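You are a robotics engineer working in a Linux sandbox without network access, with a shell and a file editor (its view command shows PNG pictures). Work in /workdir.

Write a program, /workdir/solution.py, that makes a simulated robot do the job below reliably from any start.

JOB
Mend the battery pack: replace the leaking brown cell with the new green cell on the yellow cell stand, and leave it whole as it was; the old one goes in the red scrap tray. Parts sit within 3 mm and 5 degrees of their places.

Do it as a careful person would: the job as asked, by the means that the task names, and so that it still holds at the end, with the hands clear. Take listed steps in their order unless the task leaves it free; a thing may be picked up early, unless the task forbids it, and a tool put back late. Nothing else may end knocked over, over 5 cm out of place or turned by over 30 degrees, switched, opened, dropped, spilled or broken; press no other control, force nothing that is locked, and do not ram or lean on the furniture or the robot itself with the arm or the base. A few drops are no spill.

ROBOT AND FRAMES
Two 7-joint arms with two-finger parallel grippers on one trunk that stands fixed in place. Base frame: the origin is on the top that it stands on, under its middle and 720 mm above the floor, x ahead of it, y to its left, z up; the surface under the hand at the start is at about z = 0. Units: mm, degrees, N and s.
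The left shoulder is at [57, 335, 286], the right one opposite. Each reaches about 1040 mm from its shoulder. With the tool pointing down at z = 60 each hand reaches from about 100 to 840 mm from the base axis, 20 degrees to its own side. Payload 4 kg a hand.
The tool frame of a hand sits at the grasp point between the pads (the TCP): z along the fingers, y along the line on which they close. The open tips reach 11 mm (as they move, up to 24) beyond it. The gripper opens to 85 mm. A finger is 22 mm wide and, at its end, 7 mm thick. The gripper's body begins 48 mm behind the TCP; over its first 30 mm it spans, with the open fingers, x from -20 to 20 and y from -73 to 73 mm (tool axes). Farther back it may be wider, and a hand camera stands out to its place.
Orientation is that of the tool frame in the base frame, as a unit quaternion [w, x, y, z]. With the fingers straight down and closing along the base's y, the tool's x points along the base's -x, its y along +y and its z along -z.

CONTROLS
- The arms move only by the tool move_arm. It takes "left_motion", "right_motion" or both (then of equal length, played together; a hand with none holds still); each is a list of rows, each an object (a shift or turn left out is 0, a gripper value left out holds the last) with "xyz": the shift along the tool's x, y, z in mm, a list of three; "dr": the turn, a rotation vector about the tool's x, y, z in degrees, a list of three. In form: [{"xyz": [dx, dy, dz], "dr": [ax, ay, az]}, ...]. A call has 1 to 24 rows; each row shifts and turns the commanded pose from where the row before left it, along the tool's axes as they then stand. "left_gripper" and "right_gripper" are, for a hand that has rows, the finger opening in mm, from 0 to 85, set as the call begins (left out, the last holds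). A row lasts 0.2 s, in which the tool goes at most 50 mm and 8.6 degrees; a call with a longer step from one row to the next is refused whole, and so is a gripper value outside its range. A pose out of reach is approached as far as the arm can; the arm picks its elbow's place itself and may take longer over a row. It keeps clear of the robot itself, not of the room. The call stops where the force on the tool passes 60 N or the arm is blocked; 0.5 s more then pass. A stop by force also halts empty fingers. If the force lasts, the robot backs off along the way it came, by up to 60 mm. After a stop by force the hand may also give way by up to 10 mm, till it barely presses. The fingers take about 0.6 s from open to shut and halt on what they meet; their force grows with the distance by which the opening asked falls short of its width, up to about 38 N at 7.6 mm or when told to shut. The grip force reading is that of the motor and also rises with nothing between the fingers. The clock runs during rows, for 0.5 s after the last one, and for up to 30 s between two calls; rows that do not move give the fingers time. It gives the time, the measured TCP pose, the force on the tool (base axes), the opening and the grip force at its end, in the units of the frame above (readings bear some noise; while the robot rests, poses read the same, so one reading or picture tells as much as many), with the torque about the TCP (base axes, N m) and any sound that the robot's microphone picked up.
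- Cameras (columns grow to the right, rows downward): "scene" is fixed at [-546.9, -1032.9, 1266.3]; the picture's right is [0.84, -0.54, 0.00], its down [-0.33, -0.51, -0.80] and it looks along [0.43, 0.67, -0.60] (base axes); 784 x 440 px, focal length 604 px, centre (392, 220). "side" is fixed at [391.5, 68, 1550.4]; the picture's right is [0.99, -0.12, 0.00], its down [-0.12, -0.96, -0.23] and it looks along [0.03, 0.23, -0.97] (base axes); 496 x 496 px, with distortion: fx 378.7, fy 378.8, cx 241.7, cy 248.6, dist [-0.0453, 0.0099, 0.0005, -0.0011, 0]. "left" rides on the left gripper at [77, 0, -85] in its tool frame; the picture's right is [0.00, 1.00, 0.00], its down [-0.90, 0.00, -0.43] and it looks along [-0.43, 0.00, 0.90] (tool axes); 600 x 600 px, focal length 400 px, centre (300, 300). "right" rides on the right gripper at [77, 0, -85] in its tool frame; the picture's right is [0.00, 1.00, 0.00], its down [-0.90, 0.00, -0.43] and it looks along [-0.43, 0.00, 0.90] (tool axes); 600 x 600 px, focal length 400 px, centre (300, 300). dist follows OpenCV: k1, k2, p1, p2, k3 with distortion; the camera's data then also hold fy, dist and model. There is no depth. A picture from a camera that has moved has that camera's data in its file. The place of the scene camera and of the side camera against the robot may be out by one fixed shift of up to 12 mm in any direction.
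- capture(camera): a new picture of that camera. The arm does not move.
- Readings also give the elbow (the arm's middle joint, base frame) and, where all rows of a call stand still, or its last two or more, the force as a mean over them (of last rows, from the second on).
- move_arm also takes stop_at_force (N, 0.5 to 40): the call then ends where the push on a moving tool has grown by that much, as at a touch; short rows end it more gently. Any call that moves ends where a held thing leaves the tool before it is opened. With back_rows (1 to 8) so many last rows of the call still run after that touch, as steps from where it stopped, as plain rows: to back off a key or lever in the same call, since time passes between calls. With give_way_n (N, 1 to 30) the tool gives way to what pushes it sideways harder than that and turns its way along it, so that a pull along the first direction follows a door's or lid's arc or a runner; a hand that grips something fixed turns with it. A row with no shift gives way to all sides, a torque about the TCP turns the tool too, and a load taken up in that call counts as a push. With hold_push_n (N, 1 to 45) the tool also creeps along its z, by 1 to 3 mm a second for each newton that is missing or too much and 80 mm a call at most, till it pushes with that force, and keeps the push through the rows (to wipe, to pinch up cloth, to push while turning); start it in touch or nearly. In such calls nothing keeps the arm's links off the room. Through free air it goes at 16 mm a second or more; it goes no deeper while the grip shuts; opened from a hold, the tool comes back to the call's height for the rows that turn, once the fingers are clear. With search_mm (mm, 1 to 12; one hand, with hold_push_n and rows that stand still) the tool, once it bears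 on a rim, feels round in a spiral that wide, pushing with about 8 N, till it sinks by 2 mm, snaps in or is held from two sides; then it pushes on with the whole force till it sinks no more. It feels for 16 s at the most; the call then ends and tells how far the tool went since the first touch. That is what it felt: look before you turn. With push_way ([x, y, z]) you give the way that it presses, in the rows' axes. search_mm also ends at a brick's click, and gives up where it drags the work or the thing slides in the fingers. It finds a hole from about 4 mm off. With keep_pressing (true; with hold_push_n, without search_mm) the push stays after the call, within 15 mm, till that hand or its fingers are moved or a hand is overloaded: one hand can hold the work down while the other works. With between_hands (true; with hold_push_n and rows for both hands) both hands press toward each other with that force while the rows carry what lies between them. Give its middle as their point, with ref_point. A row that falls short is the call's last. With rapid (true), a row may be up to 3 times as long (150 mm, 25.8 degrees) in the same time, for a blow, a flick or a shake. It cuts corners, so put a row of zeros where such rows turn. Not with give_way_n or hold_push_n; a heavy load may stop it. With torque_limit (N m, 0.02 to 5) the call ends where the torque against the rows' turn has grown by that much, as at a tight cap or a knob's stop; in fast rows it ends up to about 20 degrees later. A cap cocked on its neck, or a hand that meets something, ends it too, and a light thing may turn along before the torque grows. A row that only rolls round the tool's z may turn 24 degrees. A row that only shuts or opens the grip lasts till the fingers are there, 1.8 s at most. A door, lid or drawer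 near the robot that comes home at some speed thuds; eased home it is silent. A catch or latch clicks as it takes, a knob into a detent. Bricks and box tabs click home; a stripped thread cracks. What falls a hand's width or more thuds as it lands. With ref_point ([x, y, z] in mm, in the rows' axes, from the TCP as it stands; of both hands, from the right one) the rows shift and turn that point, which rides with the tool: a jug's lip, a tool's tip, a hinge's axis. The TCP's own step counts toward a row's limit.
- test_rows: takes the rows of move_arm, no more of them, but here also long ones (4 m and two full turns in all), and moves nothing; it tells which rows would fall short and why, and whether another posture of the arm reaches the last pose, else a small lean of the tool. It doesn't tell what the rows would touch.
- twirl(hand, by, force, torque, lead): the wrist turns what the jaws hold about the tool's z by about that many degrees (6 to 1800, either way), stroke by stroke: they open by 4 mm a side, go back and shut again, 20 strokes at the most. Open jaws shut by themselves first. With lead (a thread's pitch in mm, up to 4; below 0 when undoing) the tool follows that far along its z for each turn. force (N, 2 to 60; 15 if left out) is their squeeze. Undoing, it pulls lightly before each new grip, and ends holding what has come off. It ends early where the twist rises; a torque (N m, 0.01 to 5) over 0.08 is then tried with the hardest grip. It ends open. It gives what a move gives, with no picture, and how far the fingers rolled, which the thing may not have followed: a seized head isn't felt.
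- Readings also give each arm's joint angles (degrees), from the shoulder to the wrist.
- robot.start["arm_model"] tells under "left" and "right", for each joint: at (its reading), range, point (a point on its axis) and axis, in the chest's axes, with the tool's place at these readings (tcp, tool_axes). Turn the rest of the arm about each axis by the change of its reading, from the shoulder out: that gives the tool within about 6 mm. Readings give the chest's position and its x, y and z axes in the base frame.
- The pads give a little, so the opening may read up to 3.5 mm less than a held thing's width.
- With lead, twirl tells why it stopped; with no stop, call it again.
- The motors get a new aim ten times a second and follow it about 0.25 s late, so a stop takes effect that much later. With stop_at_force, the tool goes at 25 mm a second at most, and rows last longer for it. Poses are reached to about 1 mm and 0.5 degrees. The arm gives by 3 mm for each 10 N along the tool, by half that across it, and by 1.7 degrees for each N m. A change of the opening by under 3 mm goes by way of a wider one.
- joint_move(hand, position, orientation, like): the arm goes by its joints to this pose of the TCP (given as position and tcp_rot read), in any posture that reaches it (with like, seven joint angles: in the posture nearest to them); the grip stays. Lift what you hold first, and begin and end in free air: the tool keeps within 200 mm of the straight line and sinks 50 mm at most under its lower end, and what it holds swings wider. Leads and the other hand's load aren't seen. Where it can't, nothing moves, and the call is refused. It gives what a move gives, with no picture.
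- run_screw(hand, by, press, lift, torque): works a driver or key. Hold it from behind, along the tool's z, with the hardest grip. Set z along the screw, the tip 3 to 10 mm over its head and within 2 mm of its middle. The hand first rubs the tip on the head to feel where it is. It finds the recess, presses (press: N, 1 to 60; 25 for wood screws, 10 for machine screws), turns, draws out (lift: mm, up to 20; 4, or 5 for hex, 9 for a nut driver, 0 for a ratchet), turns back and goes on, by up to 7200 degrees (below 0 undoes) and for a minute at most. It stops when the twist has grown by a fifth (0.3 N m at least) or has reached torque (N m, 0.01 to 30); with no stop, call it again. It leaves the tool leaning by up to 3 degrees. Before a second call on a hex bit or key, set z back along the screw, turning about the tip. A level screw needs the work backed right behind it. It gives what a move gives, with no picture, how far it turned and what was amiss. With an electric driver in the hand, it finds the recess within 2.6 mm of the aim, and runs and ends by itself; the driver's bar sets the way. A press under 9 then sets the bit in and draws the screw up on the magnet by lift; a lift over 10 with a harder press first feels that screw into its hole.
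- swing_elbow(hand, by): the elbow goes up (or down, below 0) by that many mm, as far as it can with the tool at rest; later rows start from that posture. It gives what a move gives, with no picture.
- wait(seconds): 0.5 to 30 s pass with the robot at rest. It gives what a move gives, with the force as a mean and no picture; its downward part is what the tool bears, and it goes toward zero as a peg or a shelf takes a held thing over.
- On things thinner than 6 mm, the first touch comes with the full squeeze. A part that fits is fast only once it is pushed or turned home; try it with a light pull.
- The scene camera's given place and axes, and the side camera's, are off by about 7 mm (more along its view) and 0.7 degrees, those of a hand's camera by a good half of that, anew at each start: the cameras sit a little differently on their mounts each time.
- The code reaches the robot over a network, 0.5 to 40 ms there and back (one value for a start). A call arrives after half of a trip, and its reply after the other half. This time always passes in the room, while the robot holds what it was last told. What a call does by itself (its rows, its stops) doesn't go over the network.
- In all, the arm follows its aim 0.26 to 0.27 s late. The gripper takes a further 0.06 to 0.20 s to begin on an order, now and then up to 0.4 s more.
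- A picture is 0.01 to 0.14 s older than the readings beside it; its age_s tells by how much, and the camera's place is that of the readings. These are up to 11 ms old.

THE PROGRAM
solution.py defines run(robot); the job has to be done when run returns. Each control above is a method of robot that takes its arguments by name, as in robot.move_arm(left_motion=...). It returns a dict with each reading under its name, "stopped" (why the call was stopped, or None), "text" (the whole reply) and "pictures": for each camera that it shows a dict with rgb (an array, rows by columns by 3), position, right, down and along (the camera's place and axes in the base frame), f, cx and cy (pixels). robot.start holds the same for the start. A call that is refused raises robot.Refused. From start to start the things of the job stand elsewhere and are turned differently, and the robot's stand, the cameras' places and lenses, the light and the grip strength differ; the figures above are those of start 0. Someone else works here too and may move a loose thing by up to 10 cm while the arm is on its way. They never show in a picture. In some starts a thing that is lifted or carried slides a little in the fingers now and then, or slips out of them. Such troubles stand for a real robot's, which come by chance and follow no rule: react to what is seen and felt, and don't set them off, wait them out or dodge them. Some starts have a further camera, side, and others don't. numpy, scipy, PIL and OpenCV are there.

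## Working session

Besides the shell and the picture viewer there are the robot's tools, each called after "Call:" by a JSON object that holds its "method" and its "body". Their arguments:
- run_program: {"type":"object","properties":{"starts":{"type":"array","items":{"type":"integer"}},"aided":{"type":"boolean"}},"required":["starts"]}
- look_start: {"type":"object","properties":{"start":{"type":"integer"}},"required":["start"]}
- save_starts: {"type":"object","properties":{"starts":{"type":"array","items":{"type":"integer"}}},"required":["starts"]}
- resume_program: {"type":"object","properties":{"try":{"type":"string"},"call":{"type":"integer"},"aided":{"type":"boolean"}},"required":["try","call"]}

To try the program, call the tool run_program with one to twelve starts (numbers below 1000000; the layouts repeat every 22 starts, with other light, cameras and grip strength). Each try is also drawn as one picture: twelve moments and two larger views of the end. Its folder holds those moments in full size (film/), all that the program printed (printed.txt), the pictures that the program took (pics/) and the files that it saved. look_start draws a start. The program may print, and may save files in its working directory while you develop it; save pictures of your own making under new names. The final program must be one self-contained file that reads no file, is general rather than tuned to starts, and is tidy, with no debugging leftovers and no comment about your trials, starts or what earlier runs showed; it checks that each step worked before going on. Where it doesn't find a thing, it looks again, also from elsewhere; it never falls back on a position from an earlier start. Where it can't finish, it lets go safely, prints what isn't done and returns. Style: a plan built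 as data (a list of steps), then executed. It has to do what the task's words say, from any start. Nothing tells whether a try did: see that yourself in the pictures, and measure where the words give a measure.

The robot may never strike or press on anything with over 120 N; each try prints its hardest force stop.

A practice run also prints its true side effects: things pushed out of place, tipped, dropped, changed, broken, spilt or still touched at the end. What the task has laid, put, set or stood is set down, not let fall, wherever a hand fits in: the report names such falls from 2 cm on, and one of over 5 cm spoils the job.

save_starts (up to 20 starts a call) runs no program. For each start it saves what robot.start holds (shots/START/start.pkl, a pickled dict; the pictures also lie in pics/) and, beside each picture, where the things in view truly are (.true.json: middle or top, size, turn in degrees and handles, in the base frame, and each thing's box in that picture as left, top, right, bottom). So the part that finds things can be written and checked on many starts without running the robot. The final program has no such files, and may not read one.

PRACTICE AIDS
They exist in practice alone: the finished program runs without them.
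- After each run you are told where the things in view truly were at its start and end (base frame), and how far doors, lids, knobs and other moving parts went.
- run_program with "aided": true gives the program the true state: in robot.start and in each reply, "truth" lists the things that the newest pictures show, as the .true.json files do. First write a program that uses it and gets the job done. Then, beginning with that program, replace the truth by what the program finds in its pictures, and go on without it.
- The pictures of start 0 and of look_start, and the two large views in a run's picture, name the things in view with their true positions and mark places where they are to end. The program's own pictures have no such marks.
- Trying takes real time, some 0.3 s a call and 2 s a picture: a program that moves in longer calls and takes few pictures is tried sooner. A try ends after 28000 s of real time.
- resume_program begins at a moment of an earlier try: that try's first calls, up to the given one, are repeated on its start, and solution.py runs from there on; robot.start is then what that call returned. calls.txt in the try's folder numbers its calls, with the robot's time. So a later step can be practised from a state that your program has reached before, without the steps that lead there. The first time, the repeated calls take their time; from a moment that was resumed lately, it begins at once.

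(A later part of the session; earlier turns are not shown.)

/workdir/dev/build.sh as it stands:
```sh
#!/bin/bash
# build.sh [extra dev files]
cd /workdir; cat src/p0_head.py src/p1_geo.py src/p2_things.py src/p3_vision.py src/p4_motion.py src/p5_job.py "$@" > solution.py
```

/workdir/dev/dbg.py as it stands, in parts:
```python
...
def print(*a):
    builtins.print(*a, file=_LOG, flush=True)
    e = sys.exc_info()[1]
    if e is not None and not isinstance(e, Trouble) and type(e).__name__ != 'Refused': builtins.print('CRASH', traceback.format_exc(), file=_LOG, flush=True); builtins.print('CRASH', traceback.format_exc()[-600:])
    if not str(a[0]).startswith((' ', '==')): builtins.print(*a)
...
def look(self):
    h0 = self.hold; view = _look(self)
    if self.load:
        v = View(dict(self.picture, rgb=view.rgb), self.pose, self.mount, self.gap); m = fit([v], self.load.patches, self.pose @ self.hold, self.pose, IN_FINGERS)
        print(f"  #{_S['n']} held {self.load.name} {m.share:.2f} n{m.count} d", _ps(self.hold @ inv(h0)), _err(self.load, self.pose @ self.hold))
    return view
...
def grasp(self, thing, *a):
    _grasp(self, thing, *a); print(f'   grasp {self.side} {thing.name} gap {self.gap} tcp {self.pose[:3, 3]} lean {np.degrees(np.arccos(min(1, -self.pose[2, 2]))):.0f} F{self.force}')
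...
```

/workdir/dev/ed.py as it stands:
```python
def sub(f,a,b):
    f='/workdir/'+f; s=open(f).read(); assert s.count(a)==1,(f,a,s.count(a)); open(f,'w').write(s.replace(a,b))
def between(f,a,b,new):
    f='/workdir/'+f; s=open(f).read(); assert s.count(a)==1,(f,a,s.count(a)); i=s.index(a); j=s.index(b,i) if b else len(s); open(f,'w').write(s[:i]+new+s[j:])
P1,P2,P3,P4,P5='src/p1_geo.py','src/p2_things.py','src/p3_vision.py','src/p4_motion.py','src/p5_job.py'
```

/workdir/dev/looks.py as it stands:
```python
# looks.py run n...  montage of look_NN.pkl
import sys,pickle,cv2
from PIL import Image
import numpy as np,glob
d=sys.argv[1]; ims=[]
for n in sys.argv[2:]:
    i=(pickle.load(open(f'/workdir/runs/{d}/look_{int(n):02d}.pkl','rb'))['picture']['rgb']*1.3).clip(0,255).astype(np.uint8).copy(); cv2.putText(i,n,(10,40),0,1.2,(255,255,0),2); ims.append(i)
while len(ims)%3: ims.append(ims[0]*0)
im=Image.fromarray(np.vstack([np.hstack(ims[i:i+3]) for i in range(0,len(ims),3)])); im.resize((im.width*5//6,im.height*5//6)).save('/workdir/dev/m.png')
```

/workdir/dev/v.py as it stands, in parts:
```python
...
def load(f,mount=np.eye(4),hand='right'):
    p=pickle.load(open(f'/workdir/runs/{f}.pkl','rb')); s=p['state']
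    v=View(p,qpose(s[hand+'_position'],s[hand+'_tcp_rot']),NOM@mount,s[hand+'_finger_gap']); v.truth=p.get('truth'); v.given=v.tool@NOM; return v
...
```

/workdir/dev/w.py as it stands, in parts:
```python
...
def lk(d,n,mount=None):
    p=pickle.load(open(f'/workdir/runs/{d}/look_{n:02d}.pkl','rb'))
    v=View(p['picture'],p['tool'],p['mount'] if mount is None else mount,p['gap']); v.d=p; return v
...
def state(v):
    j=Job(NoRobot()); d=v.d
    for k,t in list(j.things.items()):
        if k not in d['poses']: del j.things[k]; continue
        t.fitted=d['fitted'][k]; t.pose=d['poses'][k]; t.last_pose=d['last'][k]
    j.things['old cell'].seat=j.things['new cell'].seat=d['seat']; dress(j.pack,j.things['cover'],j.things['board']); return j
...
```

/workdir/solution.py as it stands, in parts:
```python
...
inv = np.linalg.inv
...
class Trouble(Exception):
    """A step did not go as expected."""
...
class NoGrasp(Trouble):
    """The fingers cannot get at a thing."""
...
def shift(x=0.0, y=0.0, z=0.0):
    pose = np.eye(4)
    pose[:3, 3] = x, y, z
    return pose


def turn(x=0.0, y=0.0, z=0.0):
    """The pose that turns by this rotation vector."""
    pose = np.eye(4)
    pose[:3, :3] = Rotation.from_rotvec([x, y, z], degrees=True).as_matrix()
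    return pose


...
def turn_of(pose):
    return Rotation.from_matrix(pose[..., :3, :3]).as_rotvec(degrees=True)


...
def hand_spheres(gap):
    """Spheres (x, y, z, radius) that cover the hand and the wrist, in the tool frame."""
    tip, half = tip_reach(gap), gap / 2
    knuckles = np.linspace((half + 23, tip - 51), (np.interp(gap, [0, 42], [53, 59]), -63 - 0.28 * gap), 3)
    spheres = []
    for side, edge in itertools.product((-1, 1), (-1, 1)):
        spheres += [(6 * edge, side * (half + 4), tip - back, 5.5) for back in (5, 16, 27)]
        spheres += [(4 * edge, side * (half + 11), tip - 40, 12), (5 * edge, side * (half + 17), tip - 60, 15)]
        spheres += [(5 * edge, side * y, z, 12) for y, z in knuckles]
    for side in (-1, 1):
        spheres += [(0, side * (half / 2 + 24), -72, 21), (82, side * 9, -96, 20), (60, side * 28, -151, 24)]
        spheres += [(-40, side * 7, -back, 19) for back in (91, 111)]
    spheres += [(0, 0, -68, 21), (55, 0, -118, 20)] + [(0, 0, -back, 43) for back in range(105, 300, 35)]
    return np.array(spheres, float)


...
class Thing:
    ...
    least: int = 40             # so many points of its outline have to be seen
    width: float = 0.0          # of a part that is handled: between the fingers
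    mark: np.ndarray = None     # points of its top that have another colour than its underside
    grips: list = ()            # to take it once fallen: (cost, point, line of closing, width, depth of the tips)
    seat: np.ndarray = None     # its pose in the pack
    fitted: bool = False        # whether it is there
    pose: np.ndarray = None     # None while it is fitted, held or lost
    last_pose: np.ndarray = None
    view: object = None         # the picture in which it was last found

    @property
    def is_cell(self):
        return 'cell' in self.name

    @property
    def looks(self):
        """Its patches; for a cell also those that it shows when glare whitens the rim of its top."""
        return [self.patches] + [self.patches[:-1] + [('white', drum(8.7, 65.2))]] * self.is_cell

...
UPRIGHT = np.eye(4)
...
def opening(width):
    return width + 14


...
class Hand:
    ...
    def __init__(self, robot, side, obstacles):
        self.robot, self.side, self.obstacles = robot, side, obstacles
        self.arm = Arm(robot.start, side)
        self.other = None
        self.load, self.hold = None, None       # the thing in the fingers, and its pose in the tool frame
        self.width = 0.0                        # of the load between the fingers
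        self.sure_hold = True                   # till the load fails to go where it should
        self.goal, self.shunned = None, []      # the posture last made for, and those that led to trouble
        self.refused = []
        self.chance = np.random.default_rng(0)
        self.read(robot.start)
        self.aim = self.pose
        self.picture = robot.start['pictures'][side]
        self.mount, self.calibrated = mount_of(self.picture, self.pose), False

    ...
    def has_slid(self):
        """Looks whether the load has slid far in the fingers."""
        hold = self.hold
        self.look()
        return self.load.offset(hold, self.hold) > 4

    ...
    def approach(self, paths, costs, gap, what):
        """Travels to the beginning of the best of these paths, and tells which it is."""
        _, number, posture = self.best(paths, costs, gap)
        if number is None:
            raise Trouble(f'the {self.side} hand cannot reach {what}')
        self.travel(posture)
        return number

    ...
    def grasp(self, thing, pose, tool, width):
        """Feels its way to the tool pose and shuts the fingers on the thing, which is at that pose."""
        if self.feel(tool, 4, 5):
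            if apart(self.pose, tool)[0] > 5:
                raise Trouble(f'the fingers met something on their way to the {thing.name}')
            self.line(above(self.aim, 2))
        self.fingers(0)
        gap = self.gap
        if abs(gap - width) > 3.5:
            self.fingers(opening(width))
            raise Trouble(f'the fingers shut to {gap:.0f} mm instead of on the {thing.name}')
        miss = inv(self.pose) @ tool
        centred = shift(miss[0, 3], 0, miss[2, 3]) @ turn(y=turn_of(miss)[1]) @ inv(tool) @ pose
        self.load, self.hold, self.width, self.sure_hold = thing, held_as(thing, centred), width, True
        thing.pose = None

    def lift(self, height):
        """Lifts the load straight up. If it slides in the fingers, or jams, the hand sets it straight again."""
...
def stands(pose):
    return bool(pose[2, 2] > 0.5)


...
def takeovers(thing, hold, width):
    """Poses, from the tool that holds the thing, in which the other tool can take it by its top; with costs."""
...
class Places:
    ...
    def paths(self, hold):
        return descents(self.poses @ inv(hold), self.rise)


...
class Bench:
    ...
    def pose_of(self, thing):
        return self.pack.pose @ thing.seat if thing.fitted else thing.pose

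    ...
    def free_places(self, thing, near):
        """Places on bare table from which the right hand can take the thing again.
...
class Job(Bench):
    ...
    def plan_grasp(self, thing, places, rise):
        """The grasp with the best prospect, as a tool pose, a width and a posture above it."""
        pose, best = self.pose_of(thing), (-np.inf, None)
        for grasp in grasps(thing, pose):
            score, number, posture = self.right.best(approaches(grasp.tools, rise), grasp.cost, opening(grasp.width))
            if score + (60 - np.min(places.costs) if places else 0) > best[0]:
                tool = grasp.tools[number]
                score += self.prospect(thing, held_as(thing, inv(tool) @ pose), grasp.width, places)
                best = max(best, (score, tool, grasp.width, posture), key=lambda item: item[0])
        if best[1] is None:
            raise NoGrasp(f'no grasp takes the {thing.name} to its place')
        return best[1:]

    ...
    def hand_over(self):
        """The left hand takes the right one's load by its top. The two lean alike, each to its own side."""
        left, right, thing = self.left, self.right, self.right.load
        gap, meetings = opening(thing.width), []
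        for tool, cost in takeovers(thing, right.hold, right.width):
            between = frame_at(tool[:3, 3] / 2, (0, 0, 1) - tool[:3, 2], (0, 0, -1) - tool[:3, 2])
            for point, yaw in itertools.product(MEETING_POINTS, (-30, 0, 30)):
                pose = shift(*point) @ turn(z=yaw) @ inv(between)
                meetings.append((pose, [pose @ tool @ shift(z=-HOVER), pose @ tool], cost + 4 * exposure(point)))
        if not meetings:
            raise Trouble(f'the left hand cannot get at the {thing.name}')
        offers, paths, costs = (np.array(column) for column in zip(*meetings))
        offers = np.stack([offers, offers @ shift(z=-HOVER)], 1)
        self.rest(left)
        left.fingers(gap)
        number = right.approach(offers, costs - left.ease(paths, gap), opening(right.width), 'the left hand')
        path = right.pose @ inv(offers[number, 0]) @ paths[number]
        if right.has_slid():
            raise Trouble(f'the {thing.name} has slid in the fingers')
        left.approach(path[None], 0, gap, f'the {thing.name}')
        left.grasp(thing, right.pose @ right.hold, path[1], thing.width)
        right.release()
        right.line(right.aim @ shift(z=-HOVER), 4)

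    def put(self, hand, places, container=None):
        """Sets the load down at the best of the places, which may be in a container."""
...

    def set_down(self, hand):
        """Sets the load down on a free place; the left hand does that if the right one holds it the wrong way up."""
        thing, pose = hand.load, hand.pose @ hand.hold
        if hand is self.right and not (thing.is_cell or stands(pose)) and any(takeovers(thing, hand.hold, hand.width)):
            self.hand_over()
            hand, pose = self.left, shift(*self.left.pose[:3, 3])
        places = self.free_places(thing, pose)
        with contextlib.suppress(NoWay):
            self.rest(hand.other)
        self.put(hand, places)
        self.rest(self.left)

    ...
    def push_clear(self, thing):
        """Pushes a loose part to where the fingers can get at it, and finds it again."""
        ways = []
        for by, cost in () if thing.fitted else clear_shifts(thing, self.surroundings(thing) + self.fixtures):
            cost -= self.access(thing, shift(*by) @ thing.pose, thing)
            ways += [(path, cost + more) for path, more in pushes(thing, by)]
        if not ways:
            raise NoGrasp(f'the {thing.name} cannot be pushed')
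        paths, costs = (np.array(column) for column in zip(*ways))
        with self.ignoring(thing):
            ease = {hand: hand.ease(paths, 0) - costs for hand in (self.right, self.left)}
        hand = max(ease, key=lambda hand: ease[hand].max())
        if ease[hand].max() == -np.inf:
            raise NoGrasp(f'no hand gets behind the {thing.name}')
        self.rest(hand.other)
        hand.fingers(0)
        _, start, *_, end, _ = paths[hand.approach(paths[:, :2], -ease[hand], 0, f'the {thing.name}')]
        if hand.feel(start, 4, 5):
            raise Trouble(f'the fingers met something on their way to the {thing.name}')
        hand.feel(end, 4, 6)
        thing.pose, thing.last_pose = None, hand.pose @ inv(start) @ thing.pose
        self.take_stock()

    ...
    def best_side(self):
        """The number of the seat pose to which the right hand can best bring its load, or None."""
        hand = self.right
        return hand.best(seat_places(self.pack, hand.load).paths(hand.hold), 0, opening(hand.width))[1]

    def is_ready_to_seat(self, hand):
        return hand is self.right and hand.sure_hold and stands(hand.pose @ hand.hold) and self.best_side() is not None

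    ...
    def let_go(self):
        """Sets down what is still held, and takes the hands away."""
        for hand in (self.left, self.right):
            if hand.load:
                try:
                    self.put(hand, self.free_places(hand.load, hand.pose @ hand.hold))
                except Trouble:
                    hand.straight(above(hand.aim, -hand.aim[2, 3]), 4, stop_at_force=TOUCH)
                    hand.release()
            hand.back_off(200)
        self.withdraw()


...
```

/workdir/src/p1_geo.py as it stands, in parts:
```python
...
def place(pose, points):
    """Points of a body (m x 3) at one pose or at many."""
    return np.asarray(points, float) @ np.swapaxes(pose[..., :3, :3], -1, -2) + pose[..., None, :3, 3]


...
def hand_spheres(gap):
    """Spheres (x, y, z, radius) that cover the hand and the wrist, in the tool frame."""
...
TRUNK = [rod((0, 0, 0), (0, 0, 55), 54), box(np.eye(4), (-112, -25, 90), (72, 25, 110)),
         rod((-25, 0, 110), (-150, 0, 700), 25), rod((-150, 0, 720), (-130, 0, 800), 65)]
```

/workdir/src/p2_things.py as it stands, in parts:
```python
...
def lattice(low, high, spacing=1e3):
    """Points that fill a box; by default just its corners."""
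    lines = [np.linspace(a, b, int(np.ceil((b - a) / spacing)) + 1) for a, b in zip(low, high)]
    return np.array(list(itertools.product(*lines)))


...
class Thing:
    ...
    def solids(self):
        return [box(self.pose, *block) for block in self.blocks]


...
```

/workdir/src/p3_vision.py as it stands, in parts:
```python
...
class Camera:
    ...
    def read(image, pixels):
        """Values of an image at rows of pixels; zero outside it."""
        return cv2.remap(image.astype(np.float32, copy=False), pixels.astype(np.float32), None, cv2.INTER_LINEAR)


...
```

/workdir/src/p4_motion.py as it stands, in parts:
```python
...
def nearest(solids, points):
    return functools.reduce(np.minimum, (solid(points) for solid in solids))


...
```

```bash
cd /workdir; cp dev/old/solution_043.py solution.py; for s in 2235 2259 2265; do echo "=========== $s"; grep -n -A40 "DROPPED" runs/044_start$s/log.txt | cut -c1-220 | grep -v "^--" | tail -45; done
```

```text
=========== 2235
84:  DROPPED ('cover', 2, 2, 0, 9, 0) [233.2 -12.  102. ]
85-fit the cover: the right arm has lost the cover
86-  #38 pack 0.80 n393 [148.7  27.9  39. ] err [-0.3 -0.1 -0. ] yaw -125.0/-125.0 tilt 0.0/0
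87-  #39 cover 0.95 n175 [202.8   0.9  29.2] err [ 2.8 -1.1  0.2] yaw -120.3/-120.0 tilt 79.9/105
88-  #40 cover 0.95 n221 [200.3   1.7  28.6] err [ 0.3 -0.3 -0.4] yaw -120.2/-120.0 tilt 107.2/105
89-  #41 pack 0.96 n382 [148.8  27.7  39. ] err [-0.2 -0.3 -0. ] yaw -124.9/-125.0 tilt 0.0/0
90-  #42 cover 0.89 n160 [189.7 -18.7  20.8] err [ 0.7 -0.7 -0.2] yaw -123.0/-123.0 tilt 90.0/90
91-  #43 pack 0.97 n353 [148.9  27.5  39. ] err [-0.1 -0.5 -0. ] yaw -124.9/-125.0 tilt 0.0/0
92-  #44 cover 0.96 n175 [173.7 -38.5  20.8] err [ 0.7 -0.5 -0.2] yaw -125.2/-125.0 tilt 90.0/90
93-  #45 cover 0.60 n136 [174.3 -37.2  20.8] err [ 1.3  0.8 -0.2] yaw -125.1/-125.0 tilt 90.0/90
94-   grasp right cover gap 60.0 tcp [139.8 -88.3  42.3] lean 0 F[-0.5  0.1  9.1]
95-  #46 held cover 0.85 n93 d [ 0.5 -0.7  2.7 -0.4 -4.7  1.6] [176.7 -39.  111.1] err [-0.3  1.   2.1] yaw -127.1/-128.0 tilt 89.7/90
96-  #47 held cover 0.93 n100 d [-1.1  0.1 -0.7 -0.3  2.1  0.7] [173.9 -38.9 107.2] err [-0.1  0.1  0.2] yaw -126.3/-127.0 tilt 90.2/91
97-  #48 held cover 0.95 n108 d [-2.1 -0.5  1.6 -0.   2.1  0.6] [ 367.9 -223.1  129.8] err [ 0.9  1.9 -3.2] yaw -150.5/-150.0 tilt 44.8/46
98-fit the cover: the cover has slid in the fingers
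99-== fit the cover t504 c234 mem378
100-fit the cover: the right hand cannot reach a free place
101-== fit the cover t504 c234 mem391
102-fit the cover: the right hand cannot reach a free place
103-== fit the cover t504 c234 mem391
104-fit the cover: the right hand cannot reach a free place
105-== fit the cover t504 c234 mem391
106-fit the cover: the right hand cannot reach a free place
107-== fit the cover t504 c234 mem391
108-fit the cover: the right hand cannot reach a free place
109-== fit the cover t504 c234 mem391
110-fit the cover: the right hand cannot reach a free place
111-   t542 c236 right [ 322.6 -271.1   50.9] F[-0.6 -1.   1.7] gap 59.5 touch
112-Not done: fit the cover; press the cover home and try it; take the hands away
=========== 2259
78:  DROPPED ('cover', 2, 1, 2, -19, 0) [ 313.4 -232.9   77. ]
79-fit the cover: the right arm has lost the cover
80-  #35 pack 0.96 n454 [168.3 193.2  39. ] err [0.3 0.2 0. ] yaw -34.2/-34.0 tilt 0.0/0
81-  #36 cover 0.90 n152 [ 277.8 -272.    20.8] err [-0.2  2.  -0.2] yaw -0.6/-1.0 tilt 90.0/90
82-  #37 pack 0.94 n584 [168.  193.3  39. ] err [0.  0.3 0. ] yaw -34.1/-34.0 tilt 0.0/0
83-  #37 board 0.99 n249 [153.7 203.2  77.6] err [-0.3  0.2  1.6] yaw -34.0/-34.0 tilt 0.6/0
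84-== fit the cover t344 c175 mem336
85-  #38 cover 1.00 n239 [ 277.8 -274.2   20.8] err [-0.2 -0.2 -0.2] yaw -0.8/-1.0 tilt 90.0/90
86-  #39 cover 0.80 n164 [ 277.6 -273.4   20.8] err [-0.4  0.6 -0.2] yaw -0.9/-1.0 tilt 90.0/90
87-   grasp right cover gap 58.6 tcp [ 341.1 -273.9   38.7] lean 0 F[ 0.  -0.1  0.5]
88-  #40 held cover 0.96 n88 d [-0.7 -0.2  1.7 -0.  -1.7  0.2] [ 276.3 -272.8   63.7] err [-0.7  0.2 -0.3] yaw -0.9/-1.0 tilt 89.5/90
89-  #41 held cover 0.89 n86 d [-1.7 -0.7  1.9 -0.1  1.   0.3] [ 369.3 -224.   132. ] err [ 1.3  2.  -3. ] yaw -150.5/-150.0 tilt 44.7/45
90-fit the cover: the cover has slid in the fingers
91-== fit the cover t388 c190 mem339
92-fit the cover: the right hand cannot reach a free place
93-== fit the cover t388 c190 mem339
94-fit the cover: the right hand cannot reach a free place
95-== fit the cover t388 c190 mem339
96-fit the cover: the right hand cannot reach a free place
97-== fit the cover t388 c190 mem339
98-fit the cover: the right hand cannot reach a free place
99-== fit the cover t388 c190 mem339
100-fit the cover: the right hand cannot reach a free place
101-== fit the cover t388 c190 mem339
102-fit the cover: the right hand cannot reach a free place
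103-   t424 c192 right [ 320.8 -270.4   48.2] F[1.1 0.2 1. ] gap 58.6 touch
104-Not done: fit the cover; press the cover home and try it; take the hands away
=========== 2265
55-  #23 new cell 1.00 n40 [98.5 67.  32.5] err [-0.5 -1.  -0.5] yaw -9.1/54.0 tilt 0.0/0
56-  #24 new cell 0.97 n100 [98.8 67.4 32.5] err [-0.2 -0.6 -0.5] yaw -14.7/54.0 tilt 0.0/0
57-   grasp right new cell gap 18.4 tcp [98.4 68.4 61.7] lean 13 F[-0.1 -0.1  0.1]
58-  #25 held new cell 0.77 n76 d [ 0.  0.  0. -0.  0. -0.] [99.9 68.3 78.4] err [-0.1  0.3  0.4] yaw -110.7/54.0 tilt 0.0/0
59:  DROPPED ('new cell', 1, 1, 9, -14, 0) [150.2 123.8 101. ]
60-fit the new cell: the right arm has lost the new cell
61-  #26 pack 0.95 n191 [196.6 172.8  39. ] err [-0.4 -0.2 -0. ] yaw -94.0/-94.0 tilt 0.0/0
62-  #27 new cell 1.00 n62 [122.6  90.5   9. ] err [-0.4 -0.5  0. ] yaw 58.9/-31.0 tilt 90.0/90
63-== fit the new cell t257 c133 mem336
64-  #28 new cell 0.99 n101 [123.6  90.4   9. ] err [ 0.6 -0.6  0. ] yaw 59.1/-31.0 tilt 90.0/90
65-  #29 new cell 0.90 n117 [123.4  90.1   9. ] err [ 0.4 -0.9  0. ] yaw 59.0/-31.0 tilt 90.0/90
66-   grasp right new cell gap 18.0 tcp [118.6  81.6  26.7] lean 0 F[-0.1  0.3  0. ]
67-  #30 held new cell 1.00 n93 d [ 1.1  0.4 -0.7 -0.  -0.3  0.4] [123.9  91.2  54.8] err [-0.1  0.2  0.8] yaw -104.3/-32.0 tilt 89.8/90
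68-  #31 held new cell 1.00 n95 d [ 0.  0.  0.  0. -0.  0.] [ 340.5 -274.9   53.7] err [0.5 0.1 0.7] yaw -38.0/7.0 tilt 89.9/90
69-   t294 c153 right [ 339.1 -285.2   26.6] F[ 0.  -0.2  0.5] gap 18.0 touch
70-  #32 new cell 0.96 n99 [ 344.9 -274.2    9. ] err [-0.1 -0.2  0. ] yaw -89.6/0.0 tilt 90.0/90
71-  #33 new cell 0.91 n94 [ 344.6 -274.8    9. ] err [-0.4 -0.8  0. ] yaw -89.7/0.0 tilt 90.0/90
72-   grasp right new cell gap 18.6 tcp [ 344.5 -301.9   25.7] lean 45 F[ 0.   0.3 -0.2]
73-  #34 held new cell 0.95 n58 d [ 0. -0.  0.  0.  0. -0.] [ 343.9 -274.9   54.8] err [-0.1  0.1 -0.2] yaw -179.5/0.0 tilt 90.0/90
74-  #35 held new cell 0.85 n45 d [-2.3  0.5  2.7 -0.   3.6 -0. ] [ 340.6 -273.    75. ] err [ 0.6  2.  -2. ] yaw -90.1/-130.0 tilt 3.5/1
75-   t337 c172 right [ 339.4 -291.9   61.8] F[-1.1  1.  -0.7] gap 18.6 touch
76-  #36 new cell 1.00 n47 [ 339.5 -279.4   32.5] err [ 0.5 -0.4 -0.5] yaw -78.5/-130.0 tilt 0.0/0
77-  #37 new cell 1.00 n86 [ 339.5 -279.5   32.5] err [ 0.5 -0.5 -0.5] yaw -84.7/-130.0 tilt 0.0/0
78-   grasp right new cell gap 18.2 tcp [ 339.8 -279.5   62.3] lean 0 F[-0.  -0.   0.1]
79-  #38 held new cell 1.00 n83 d [ 0. -0. -0. -0. -0. -0.] [ 339.3 -279.8   78.5] err [ 0.3 -0.8 -0.5] yaw -82.7/-130.0 tilt 0.1/0
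80-  #39 held new cell 0.76 n65 d [ 0. -0. -0. -0. -0. -0.] [146.6 171.1 133.7] err [-0.4 -0.9 -0.3] yaw -94.0/-142.0 tilt 0.0/0
81-  #39 pack 0.93 n150 [196.9 172.6  39. ] err [-0.1 -0.4 -0. ] yaw -94.1/-94.0 tilt 0.0/0
82-   seat [196.5 167.1  66.3]
83-   t375 c193 right [196.9 166.8  66.4] F[ 1.   0.2 -0.1] gap 18.2 touch
84-  #40 pack 0.98 n289 [197.2 173.1  39. ] err [ 0.2  0.1 -0. ] yaw -94.2/-94.0 tilt 0.0/0
85-  #40 new cell 1.00 n29 [197.2 167.4  36.5] err [ 0.2 -0.6 -0.5] yaw -94.2/-142.0 tilt 0.0/0
86-== see that the pack holds five green cells t379 c197 mem336
87-  #41 pack 0.94 n264 [197.1 173.1  39. ] err [ 0.1  0.1 -0. ] yaw -94.1/-94.0 tilt 0.0/0
88-== fit the contact board t381 c199 mem336
89-  #42 board 0.91 n163 [ 389.5 -150.6    7. ] err [ 0.5 -0.6  0. ] yaw -150.1/-150.0 tilt 0.0/0
90-  #43 board 0.97 n220 [ 389.7 -150.7    7. ] err [ 0.7 -0.7  0. ] yaw -150.1/-150.0 tilt 0.0/0
91-   grasp right board gap 16.0 tcp [ 389.5 -151.4   28.1] lean 0 F[-0.2 -0.   0.3]
92-  #44 held board 0.96 n159 d [ 0.  0.  0.  0.  0. -0.] [ 390.2 -149.6   52.9] err [ 0.2  0.4 -0.1] yaw -150.1/-150.0 tilt 0.2/0
93-  #45 held board 0.99 n165 d [ 0.  0.  0.  0.  0. -0.] [265.6 155.9 108.3] err [-0.4 -0.1  1.3] yaw -93.9/-94.0 tilt 0.2/0
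94-  #45 pack 0.97 n231 [196.9 173.5  39. ] err [-0.1  0.5 -0. ] yaw -94.3/-94.0 tilt 0.0/0
95-   seat [198.2 190.5  97.1]
96-   t418 c219 right [198.  190.1  98.8] F[0.5 1.2 0.6] gap 16.0 touch
97-  #46 pack 0.97 n475 [197.  173.3  39. ] err [ 0.   0.3 -0. ] yaw -94.4/-94.0 tilt 0.0/0
98-  #46 board 1.00 n205 [198.3 190.5  77.5] err [0.3 0.5 1.5] yaw -94.4/-94.0 tilt 0.0/0
99-== fit the cover t422 c223 mem336
```

```bash
cd /workdir; cut -c1-220 runs/044_start2260/log.txt | tail -75; python dev/looks.py 044_start2260 28 29 30 31 32 33
```

```text
   weight 0.91
  #11 held cover 0.79 n505 d [ 0. -0. -0. -0.  0.  0.] [117.3 160.6 122.8] err [ 0.3 -0.4 -0.2] yaw -175.4/-175.0 tilt 0.2/0
  #12 held cover 0.85 n540 d [ 0. -0. -0. -0.  0.  0.] [190.4  24.7  75.6] err [ 0.4 -0.3 -0.4] yaw 150.3/150.0 tilt 0.1/0
   t109 c54 left [211.8  12.5  59.4] F[-0.4 -0.9  0.8] gap 41.8 touch
  mount left [-6.52, 0.79, 6.71, -0.0, 0.05, -0.33] [100.6 158.7  39. ] err [ 0.6 -0.3  0. ] yaw -175.3/-176.0 tilt 0.0/0
== take the contact board off t118 c60 mem277
  #13 pack 0.90 n599 [100.  159.1  39. ] err [0.  0.1 0. ] yaw -175.5/-176.0 tilt 0.0/0
   grasp right board gap 15.9 tcp [117.2 160.4  97.4] lean 0 F[0.2 0.1 0.1]
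  #14 held board 0.80 n135 d [ 0. -0.  0.  0.  0.  0.] [118.2 160.1 119.9] err [ 0.2  0.1 -0.1] yaw -175.5/-175.0 tilt 0.1/0
  #15 held board 0.97 n164 d [ 0. -0.  0.  0.  0.  0.] [ 339.9 -125.    51.6] err [-0.1  0.  -0.4] yaw 149.9/150.0 tilt 0.2/0
   t149 c77 right [ 339.6 -125.    28.6] F[-0.9 -0.3  0.2] gap 15.9 touch
== find the leaking cell t152 c79 mem277
  #16 pack 0.97 n277 [100.5 159.3  39. ] err [0.5 0.3 0. ] yaw -175.5/-175.0 tilt 0.0/0
== put the leaking cell in the scrap tray t163 c82 mem277
  #17 pack 0.97 n283 [100.1 159.7  39. ] err [0.1 0.7 0. ] yaw -175.5/-175.0 tilt 0.0/0
   grasp right old cell gap 17.6 tcp [ 92.3 158.9  67.2] lean 13 F[ 0.2 -0.1  0.3]
  #18 held old cell 0.73 n55 d [ 0.  0. -0. -0. -0. -0.] [ 95.8 159.2 124.1] err [-0.2  0.2  0.1] yaw -175.3/-176.0 tilt 0.3/1
  #19 held old cell 0.84 n63 d [ 0.  0. -0. -0. -0. -0.] [  54.7 -177.8   71.4] err [-0.3  0.2  0.4] yaw -130.7/-131.0 tilt 61.7/62
  #19 tray 0.92 n206 [  59.8 -170.4    3. ] err [-0.2 -0.4 -0. ] yaw 89.9/-90.0 tilt 0.0/None
   t194 c98 right [  70.7 -157.2   41.9] F[-0.2  0.3  0.1] gap 17.6 touch
  #20 tray 1.00 n231 [  59.9 -169.9    3. ] err [-0.1  0.1 -0. ] yaw 90.0/-90.0 tilt 0.0/None
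== fit the new cell t202 c103 mem277
  #21 new cell 1.00 n40 [233.7 110.8  32.5] err [-0.3 -0.2 -0.5] yaw -12.5/-27.0 tilt 0.0/0
  #22 new cell 1.00 n90 [233.4 110.5  32.5] err [-0.6 -0.5 -0.5] yaw -11.7/-27.0 tilt 0.0/0
   grasp right new cell gap 18.3 tcp [233.5 110.3  63. ] lean 0 F[0.2 0.2 0.3]
  #23 held new cell 0.97 n94 d [-0.  0. -0.  0. -0.  0.] [232.9 110.9  77.5] err [-0.1 -0.1 -0.5] yaw 169.4/-27.0 tilt 0.3/1
  #24 held new cell 1.00 n97 d [-0.  0. -0.  0. -0.  0.] [ 98.1 109.8 134.7] err [-0.9 -0.2 -0.3] yaw -175.4/-12.0 tilt 0.3/0
  #24 pack 0.85 n254 [100.6 159.3  39. ] err [0.6 0.3 0. ] yaw -175.5/-175.0 tilt 0.0/0
  DROPPED ('new cell', 1, 2, 7, 2, 0) [ 95.5 158.7  91.8]
fit the new cell: the right arm has lost the new cell
  #25 pack 1.00 n200 [100.7 159.5  39. ] err [0.7 0.5 0. ] yaw -175.4/-175.0 tilt 0.0/0
  #26 new cell NOT SEEN
  #27 new cell 1.00 n56 [ 44.5 -88.3   9. ] err [-0.5 -1.3 -0. ] yaw -6.1/-96.0 tilt 90.0/90
== fit the new cell t246 c127 mem280
  #28 new cell 0.89 n96 [ 44.1 -87.1   9. ] err [-0.9 -0.1 -0. ] yaw -6.4/-96.0 tilt 90.0/90
  #29 new cell 0.99 n132 [ 45.  -87.1   9. ] err [-0.  -0.1 -0. ] yaw -6.1/-96.0 tilt 90.0/90
   t270 c137 right [ 61.4 -89.1  42.3] F[0.  0.8 0.9] gap 32.1 touch
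fit the new cell: the fingers met something on their way to the new cell
  #30 pack 1.00 n248 [100.  158.2  39. ] err [-0.  -0.8  0. ] yaw -175.5/-175.0 tilt 0.0/0
== fit the new cell t284 c143 mem280
  #31 new cell 0.87 n75 [ 44.3 -86.5   9. ] err [-0.7  0.5 -0. ] yaw -6.4/-96.0 tilt 90.0/90
  #32 new cell 1.00 n115 [ 44.  -87.1   9. ] err [-1.  -0.1 -0. ] yaw -6.4/-96.0 tilt 90.0/90
   t302 c151 right [ 66.4 -89.2  41.8] F[ 0.2 -0.3  0.5] gap 32.1 touch
fit the new cell: the fingers met something on their way to the new cell
  #33 pack 1.00 n206 [100.3 160.1  39. ] err [0.3 1.1 0. ] yaw -175.4/-175.0 tilt 0.0/0
== fit the new cell t316 c156 mem280
  #34 new cell 0.87 n75 [ 44.3 -86.9   9. ] err [-0.7  0.1 -0. ] yaw -6.4/-96.0 tilt 90.0/90
  #35 new cell 0.98 n129 [ 44.9 -87.2   9. ] err [-0.1 -0.2 -0. ] yaw -6.0/-96.0 tilt 90.0/90
   t334 c165 right [ 61.3 -88.8  42.4] F[-0.1 -0.2  1. ] gap 32.1 touch
fit the new cell: the fingers met something on their way to the new cell
  #36 pack 0.99 n237 [100.6 158.3  39. ] err [ 0.6 -0.7  0. ] yaw -175.4/-175.0 tilt 0.0/0
== fit the new cell t350 c171 mem280
  #37 new cell 0.88 n76 [ 44.  -86.7   9. ] err [-1.   0.3 -0. ] yaw -6.2/-96.0 tilt 90.0/90
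  #38 new cell 1.00 n115 [ 43.6 -87.1   9. ] err [-1.4 -0.1 -0. ] yaw -6.4/-96.0 tilt 90.0/90
   t367 c179 right [ 66.7 -90.2  42.3] F[ 0.3 -0.5  0.6] gap 32.1 touch
fit the new cell: the fingers met something on their way to the new cell
  #39 pack 1.00 n198 [100.4 159.8  39. ] err [0.4 0.8 0. ] yaw -175.3/-175.0 tilt 0.0/0
== fit the new cell t380 c184 mem280
  #40 new cell 0.86 n75 [ 44.5 -86.6   9. ] err [-0.5  0.4 -0. ] yaw -6.3/-96.0 tilt 90.0/90
  #41 new cell 0.99 n130 [ 45.2 -87.4   9. ] err [ 0.2 -0.4 -0. ] yaw -6.3/-96.0 tilt 90.0/90
   t401 c193 right [ 68.  -89.2  41.8] F[-0.1  0.4  1.3] gap 32.1 touch
fit the new cell: the fingers met something on their way to the new cell
  #42 pack 1.00 n239 [100.5 158.3  39. ] err [ 0.5 -0.7  0. ] yaw -175.4/-175.0 tilt 0.0/0
== fit the new cell t414 c198 mem280
  #43 new cell 0.87 n75 [ 44.6 -86.8   9. ] err [-0.4  0.2 -0. ] yaw -6.3/-96.0 tilt 90.0/90
  #44 new cell 1.00 n115 [ 44.2 -87.3   9. ] err [-0.8 -0.3 -0. ] yaw -6.4/-96.0 tilt 90.0/90
   t433 c206 right [ 67.6 -89.8  42.1] F[-0.5  0.4  1.8] gap 32.1 touch
fit the new cell: the fingers met something on their way to the new cell
  #45 pack 0.99 n194 [101.  159.3  39. ] err [1.  0.3 0. ] yaw -175.3/-175.0 tilt 0.0/0
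== fit the new cell t446 c211 mem280
  #46 new cell 0.87 n75 [ 44.7 -86.8   9. ] err [-0.3  0.2 -0. ] yaw -6.3/-96.0 tilt 90.0/90
  #47 new cell 1.00 n116 [ 43.9 -87.    9. ] err [-1.1  0.  -0. ] yaw -6.4/-96.0 tilt 90.0/90
   t460 c219 right [ 65.9 -89.3  41.8] F[0.4 0.2 0. ] gap 32.1 touch
fit the new cell: the fingers met something on their way to the new cell
Not done: fit the new cell; see that the pack holds five green cells; fit the contact board; fit the cover; press the cover home and try it; take the hands away
```

View /workdir/dev/m.png

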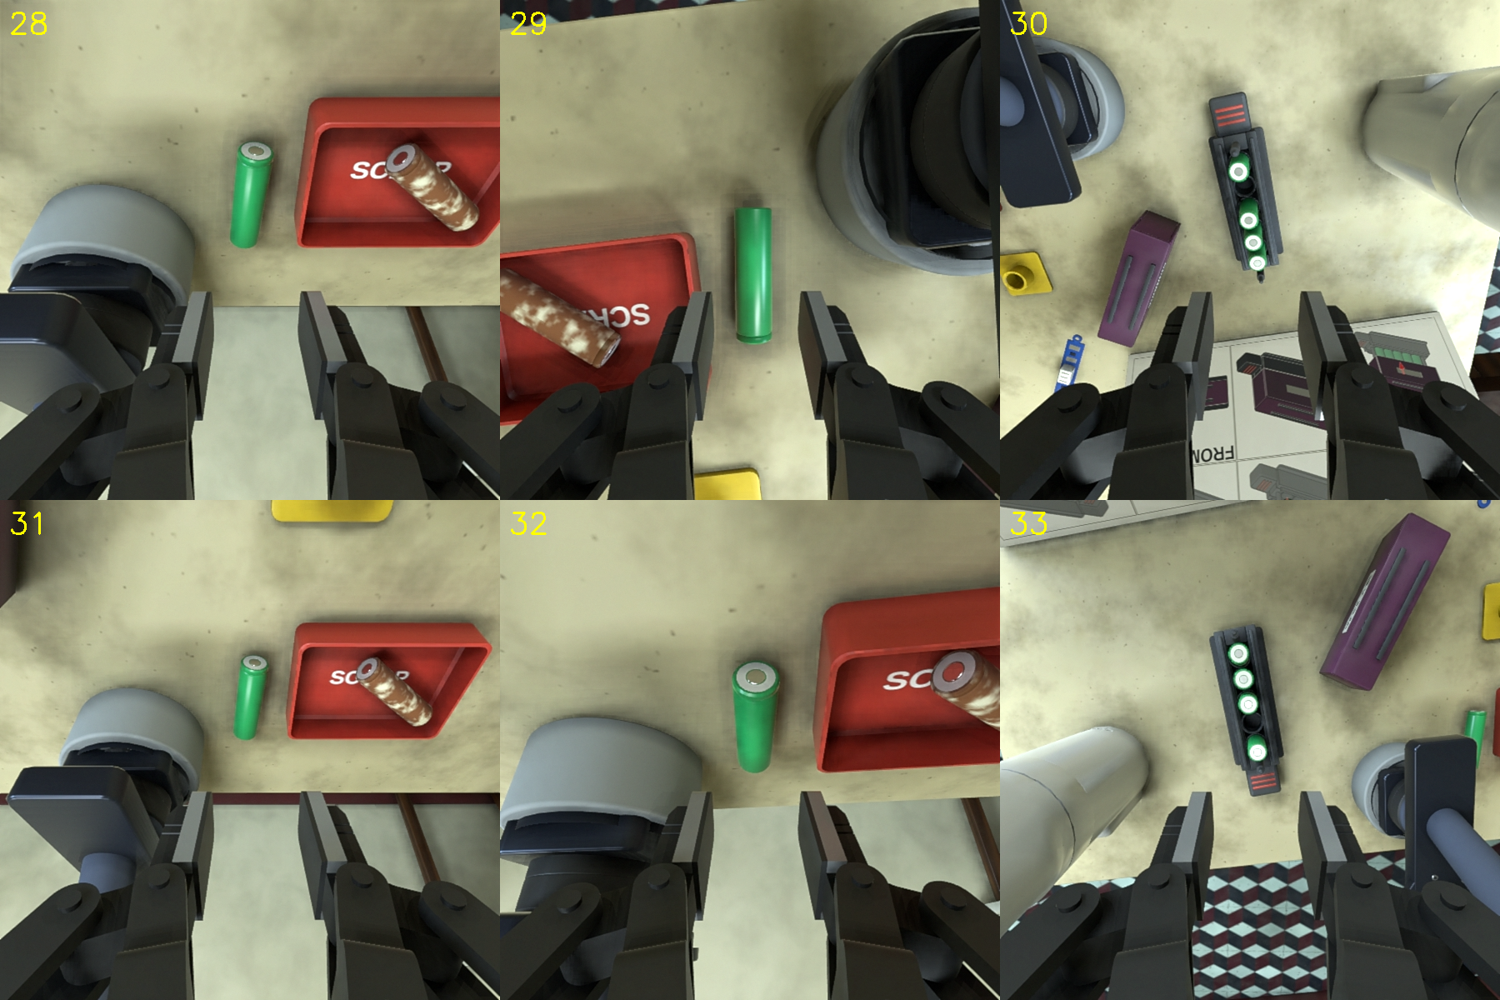

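```bash
cd /workdir; cut -c1-220 runs/044_start2265/log.txt | tail -32; ls runs/044_start2260 | head -30; grep -n "" runs/044_start2260/calls.txt | sed -n '178,200p' | cut -c1-260
```

```text
  #43 board 0.97 n220 [ 389.7 -150.7    7. ] err [ 0.7 -0.7  0. ] yaw -150.1/-150.0 tilt 0.0/0
   grasp right board gap 16.0 tcp [ 389.5 -151.4   28.1] lean 0 F[-0.2 -0.   0.3]
  #44 held board 0.96 n159 d [ 0.  0.  0.  0.  0. -0.] [ 390.2 -149.6   52.9] err [ 0.2  0.4 -0.1] yaw -150.1/-150.0 tilt 0.2/0
  #45 held board 0.99 n165 d [ 0.  0.  0.  0.  0. -0.] [265.6 155.9 108.3] err [-0.4 -0.1  1.3] yaw -93.9/-94.0 tilt 0.2/0
  #45 pack 0.97 n231 [196.9 173.5  39. ] err [-0.1  0.5 -0. ] yaw -94.3/-94.0 tilt 0.0/0
   seat [198.2 190.5  97.1]
   t418 c219 right [198.  190.1  98.8] F[0.5 1.2 0.6] gap 16.0 touch
  #46 pack 0.97 n475 [197.  173.3  39. ] err [ 0.   0.3 -0. ] yaw -94.4/-94.0 tilt 0.0/0
  #46 board 1.00 n205 [198.3 190.5  77.5] err [0.3 0.5 1.5] yaw -94.4/-94.0 tilt 0.0/0
== fit the cover t422 c223 mem336
  #47 cover 0.97 n234 [180.9  14.1  20.8] err [-0.1  0.1 -0.2] yaw -146.6/-146.0 tilt 90.0/90
  #48 cover 0.90 n122 [180.9  14.   19.9] err [-0.1 -0.  -1.1] yaw -146.7/-146.0 tilt 87.2/90
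   grasp right cover gap 59.6 tcp [133.1 -14.9  40. ] lean 20 F[0.1 0.2 0.3]
  #49 held cover 0.89 n74 d [ 0.  0. -0.  0. -0. -0.] [180.7  14.3  64.2] err [-0.3  0.3 -0.8] yaw -146.7/-146.0 tilt 87.2/90
  #50 held cover 0.93 n79 d [-2.7  0.2  1.7 -0.  -2.5 -0.3] [ 317.3 -136.1  140.6] err [ 2.3  2.9 -1.4] yaw 34.4/34.0 tilt 47.9/49
fit the cover: the cover has slid in the fingers
== fit the cover t468 c239 mem336
fit the cover: the right hand cannot reach a free place
== fit the cover t468 c239 mem336
fit the cover: the right hand cannot reach a free place
== fit the cover t468 c239 mem336
fit the cover: the right hand cannot reach a free place
== fit the cover t468 c239 mem336
fit the cover: the right hand cannot reach a free place
== fit the cover t468 c239 mem336
fit the cover: the right hand cannot reach a free place
== fit the cover t468 c239 mem336
fit the cover: the right hand cannot reach a free place
== fit the cover t468 c239 mem336
fit the cover: the right hand cannot reach a free place
   t507 c241 right [ 369.9 -119.8   52.7] F[0.2 0.  0.6] gap 59.2 touch
Not done: fit the cover; press the cover home and try it; take the hands away
calls.txt
film
film.png
log.txt
look_01.pkl
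look_02.pkl
look_03.pkl
look_04.pkl
look_05.pkl
look_06.pkl
look_07.pkl
look_08.pkl
look_09.pkl
look_10.pkl
look_11.pkl
look_12.pkl
look_13.pkl
look_14.pkl
look_15.pkl
look_16.pkl
look_17.pkl
look_18.pkl
look_19.pkl
look_20.pkl
look_21.pkl
look_22.pkl
look_23.pkl
look_24.pkl
look_25.pkl
look_26.pkl
178:178 361.7 s move_arm
179:179 363.8 s joint_move
180:180 363.8 s capture
181:181 364.7 s move_arm
182:182 367.2 s move_arm
183:183 372.6 s move_arm
184:184 376.0 s move_arm
185:185 378.0 s joint_move
186:186 380.0 s joint_move
187:187 380.0 s capture
188:188 382.5 s joint_move
189:189 384.6 s joint_move
190:190 384.6 s capture
191:191 388.1 s move_arm
192:192 393.0 s joint_move
193:193 398.0 s joint_move
194:194 398.0 s capture
195:195 398.9 s move_arm
196:196 401.4 s move_arm
197:197 406.8 s move_arm
198:198 410.2 s move_arm
199:199 412.2 s joint_move
200:200 414.2 s joint_move
```

```bash
cd /workdir; cat > dev/t.py <<'E'
exec(open('/workdir/dev/w.py').read())
for n,stop in ((29,(61.4,-89.1,42.3)),(32,(66.4,-89.2,41.8))):
    v=lk('044_start2260',n); j=state(v); T=v.tool.copy()
    print('tool',T[:3,3],'z',T[:3,2].round(2).tolist(),'y',T[:3,1].round(2).tolist(),'lean',np.degrees(np.arccos(-T[2,2])))
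    T[:3,3]=stop
    sp=hand_spheres(32); c=place(T,sp[:,:3])
    for name,sol in (('tray',j.things['tray'].solids()),('trunk',TRUNK),('cell',j.things['new cell'].solids())):
        r=nearest(sol,c)-sp[:,3]; k=r.argmin(); print(name,r.min().round(1),sp[k],c[k])
    tips=place(T,lattice((-11,16,23),(11,23,23))); print(tips); tips=place(T,lattice((-11,-23,23),(11,-16,23))); print(tips)
    print([t for t in v.d['truth'] if 'tray' in t['name'] or 'green' in t['name']])
E
python dev/t.py; cat runs/044_start2260/printed.txt | tail -5
```

```text
tool [ 60.2 -88.6  73. ] z [-0.34, 0.04, -0.94] y [0.11, 0.99, 0.0] lean 20.084293305321076
tray 0.5 [ -6.  -20.   17.9   5.5] [  58.7 -108.9   23.4]
trunk 6.3 [  5.   57.6 -72.   12. ] [ 87.7 -34.3 111.7]
cell 6.7 [ -6.  -20.   17.9   5.5] [  58.7 -108.9   23.4]
[[ 65.6 -73.4  17. ]
 [ 66.4 -66.5  17. ]
 [ 45.1 -71.1  24.5]
 [ 45.9 -64.2  24.5]]
[[  61.2 -112.2   16.9]
 [  62.  -105.2   16.9]
 [  40.7 -109.9   24.4]
 [  41.5 -102.9   24.4]]
[{'name': 'green cell', 'centre': [164.0, 164.0, 37.0], 'size': [18.0, 18.0, 65.0], 'yaw': -175.0, 'tilt': 0, 'foot_top_z': [4.0, 69.0]}, {'name': 'green cell', 'centre': [141.0, 162.0, 37.0], 'size': [18.0, 18.0, 65.0], 'yaw': -176.0, 'tilt': 0, 'foot_top_z': [4.0, 69.0]}, {'name': 'green cell', 'centre': [118.0, 160.0, 37.0], 'size': [18.0, 18.0, 65.0], 'yaw': -176.0, 'tilt': 0, 'foot_top_z': [4.0, 69.0]}, {'name': 'green cell', 'centre': [45.0, -87.0, 9.0], 'size': [18.0, 18.0, 65.0], 'yaw': -96.0, 'tilt': 90, 'foot_top_z': [-1.0, 19.0]}, {'name': 'red scrap tray', 'top': [60.0, -170.0, 3.0], 'size': [100.0, 70.0], 'yaw': -90.0}, {'name': 'red scrap tray', 'centre': [60.0, -170.0, 12.0], 'size': [110.0, 80.0, 24.0], 'yaw': -90.0, 'tilt': 0, 'foot_top_z': [0.0, 24.0]}]
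tool [ 66.8 -89.3  73.3] z [-0.57, 0.07, -0.82] y [-0.11, -0.99, 0.0] lean 35.089029335833345
tray 0.9 [ 6.  20.  17.9  5.5] [  58.8 -108.5   23.7]
trunk 19.3 [ -5.  -48.3 -50.   12. ] [ 96.5 -44.   85.6]
cell 6.7 [  6.  -20.   17.9   5.5] [ 63.3 -68.7  23.7]
[[  42.5 -102.5   29.3]
 [  41.7 -109.5   29.3]
 [  60.4 -104.6   16.7]
 [  59.6 -111.6   16.7]]
[[ 47.  -63.8  29.3]
 [ 46.2 -70.8  29.3]
 [ 64.8 -65.9  16.6]
 [ 64.  -72.8  16.6]]
[{'name': 'green cell', 'centre': [164.0, 164.0, 37.0], 'size': [18.0, 18.0, 65.0], 'yaw': -175.0, 'tilt': 0, 'foot_top_z': [4.0, 69.0]}, {'name': 'green cell', 'centre': [141.0, 162.0, 37.0], 'size': [18.0, 18.0, 65.0], 'yaw': -176.0, 'tilt': 0, 'foot_top_z': [4.0, 69.0]}, {'name': 'green cell', 'centre': [118.0, 160.0, 37.0], 'size': [18.0, 18.0, 65.0], 'yaw': -176.0, 'tilt': 0, 'foot_top_z': [4.0, 69.0]}, {'name': 'green cell', 'centre': [45.0, -87.0, 9.0], 'size': [18.0, 18.0, 65.0], 'yaw': -96.0, 'tilt': 90, 'foot_top_z': [-1.0, 19.0]}, {'name': 'red scrap tray', 'top': [60.0, -170.0, 3.0], 'size': [100.0, 70.0], 'yaw': -90.0}, {'name': 'red scrap tray', 'centre': [60.0, -170.0, 12.0], 'size': [110.0, 80.0, 24.0], 'yaw': -90.0, 'tilt': 0, 'foot_top_z': [0.0, 24.0]}]
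fit the new cell: the fingers met something on their way to the new cell
fit the new cell: the fingers met something on their way to the new cell
fit the new cell: the fingers met something on their way to the new cell
fit the new cell: the fingers met something on their way to the new cell
Not done: fit the new cell; see that the pack holds five green cells; fit the contact board; fit the cover; press the cover home and try it; take the hands away
```

```bash
cd /workdir; mkdir -p dev/old/src10; cp src/* dev/old/src10/; cat > dev/t0.py <<'E'
exec(open('/workdir/dev/ed.py').read())
sub(P1,"""        spheres += [(6 * edge, side * (half + 4), tip - back, 5.5) for back in (5, 16, 27)]
""","""        spheres += [((11.5 - radius) * edge, side * (half + radius - 1.5), tip - back, radius)
                    for back, radius in ((5, 5.5), (15, 6.5), (26, 8))]
""")
sub(P2,"""    view: object = None         # the picture in which it was last found
""","""    view: object = None         # the picture in which it was last found
    misses: int = 0             # grasps that have failed where it now lies
""")
sub(P4,"""        self.width = 0.0                        # of the load between the fingers
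""","""        self.width = 0.0                        # of the load between the fingers
        self.attitude = UPRIGHT                 # how the load was turned when it was taken
""")
sub(P4,'''        """Feels its way to the tool pose and shuts the fingers on the thing, which is at that pose."""
''','''        """Feels its way to the tool pose and shuts the fingers on the thing, which is at that pose."""
        thing.misses += 1
''')
sub(P4,"""        thing.pose = None

    def lift""","""        self.attitude = turn(*turn_of(pose))
        thing.pose, thing.misses = None, 0

    def lift""")
sub(P5,"""        pose, best = self.pose_of(thing), (-np.inf, None)
        for grasp""","""        if thing.misses > 1 and not thing.fitted:
            raise NoGrasp(f'the fingers keep missing the {thing.name}')
        pose, best = self.pose_of(thing), (-np.inf, None)
        for grasp""")
sub(P5,"""        ways = []
        for by, cost in () if""","""        ways, thing.misses = [], 0
        for by, cost in () if""")
sub(P5,"""        gap, meetings = opening(thing.width), []
""","""        gap, meetings, right.sure_hold = opening(thing.width), [], False
""")
sub(P5,"""        path = right.pose @ inv(offers[number, 0]) @ paths[number]
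        if right.has_slid():
            raise Trouble(f'the {thing.name} has slid in the fingers')
        left.approach(path[None], 0, gap, f'the {thing.name}')
        left.grasp(thing, right.pose @ right.hold, path[1], thing.width)
""","""        planned = offers[number, 0] @ right.hold
        right.look()
        path = right.pose @ right.hold @ inv(planned) @ paths[number]
        left.approach(path[None], 0, gap, f'the {thing.name}')
        left.grasp(thing, right.pose @ right.hold, path[1], thing.width)
        left.attitude = UPRIGHT
""")
between(P5,"    def set_down(self, hand):","        with contextlib.suppress(NoWay):",'''    def places_for(self, hand):
        return self.free_places(hand.load, shift(*hand.pose[:3, 3]) @ hand.attitude)

    def set_down(self, hand):
        """Sets the load down on a free place; the left hand does that if the right one holds it the wrong way up."""
        fallen = not (hand.load.is_cell or stands(hand.attitude))
        if fallen and hand.sure_hold and any(takeovers(hand.load, hand.hold, hand.width)):
            self.hand_over()
            hand = self.left
        places = self.places_for(hand)
''')
sub(P5,"stands(hand.pose @ hand.hold) and self.best_side()","stands(hand.attitude) and self.best_side()")
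sub(P5,"self.put(hand, self.free_places(hand.load, hand.pose @ hand.hold))","self.put(hand, self.places_for(hand))")
E
python dev/t0.py; grep -n "has_slid\|sure_hold" src/*; dev/build.sh dev/dbg.py dev/rdrop.py; python -c "import ast;ast.parse(open('solution.py').read())"
```

```text
src/p4_motion.py:133:        self.sure_hold = True                   # till the load fails to go where it should
src/p4_motion.py:157:                self.measure_hold(view)
src/p4_motion.py:161:    def measure_hold(self, view):
src/p4_motion.py:178:    def has_slid(self):
src/p4_motion.py:399:        self.load, self.hold, self.width, self.sure_hold = thing, held_as(thing, centred), width, True
src/p5_job.py:559:        gap, meetings, right.sure_hold = opening(thing.width), [], False
src/p5_job.py:608:        if fallen and hand.sure_hold and any(takeovers(hand.load, hand.hold, hand.width)):
src/p5_job.py:788:            slid = not thing.is_cell and hand.has_slid()
src/p5_job.py:797:        hand.sure_hold = False
src/p5_job.py:806:        return hand is self.right and hand.sure_hold and stands(hand.attitude) and self.best_side() is not None
```

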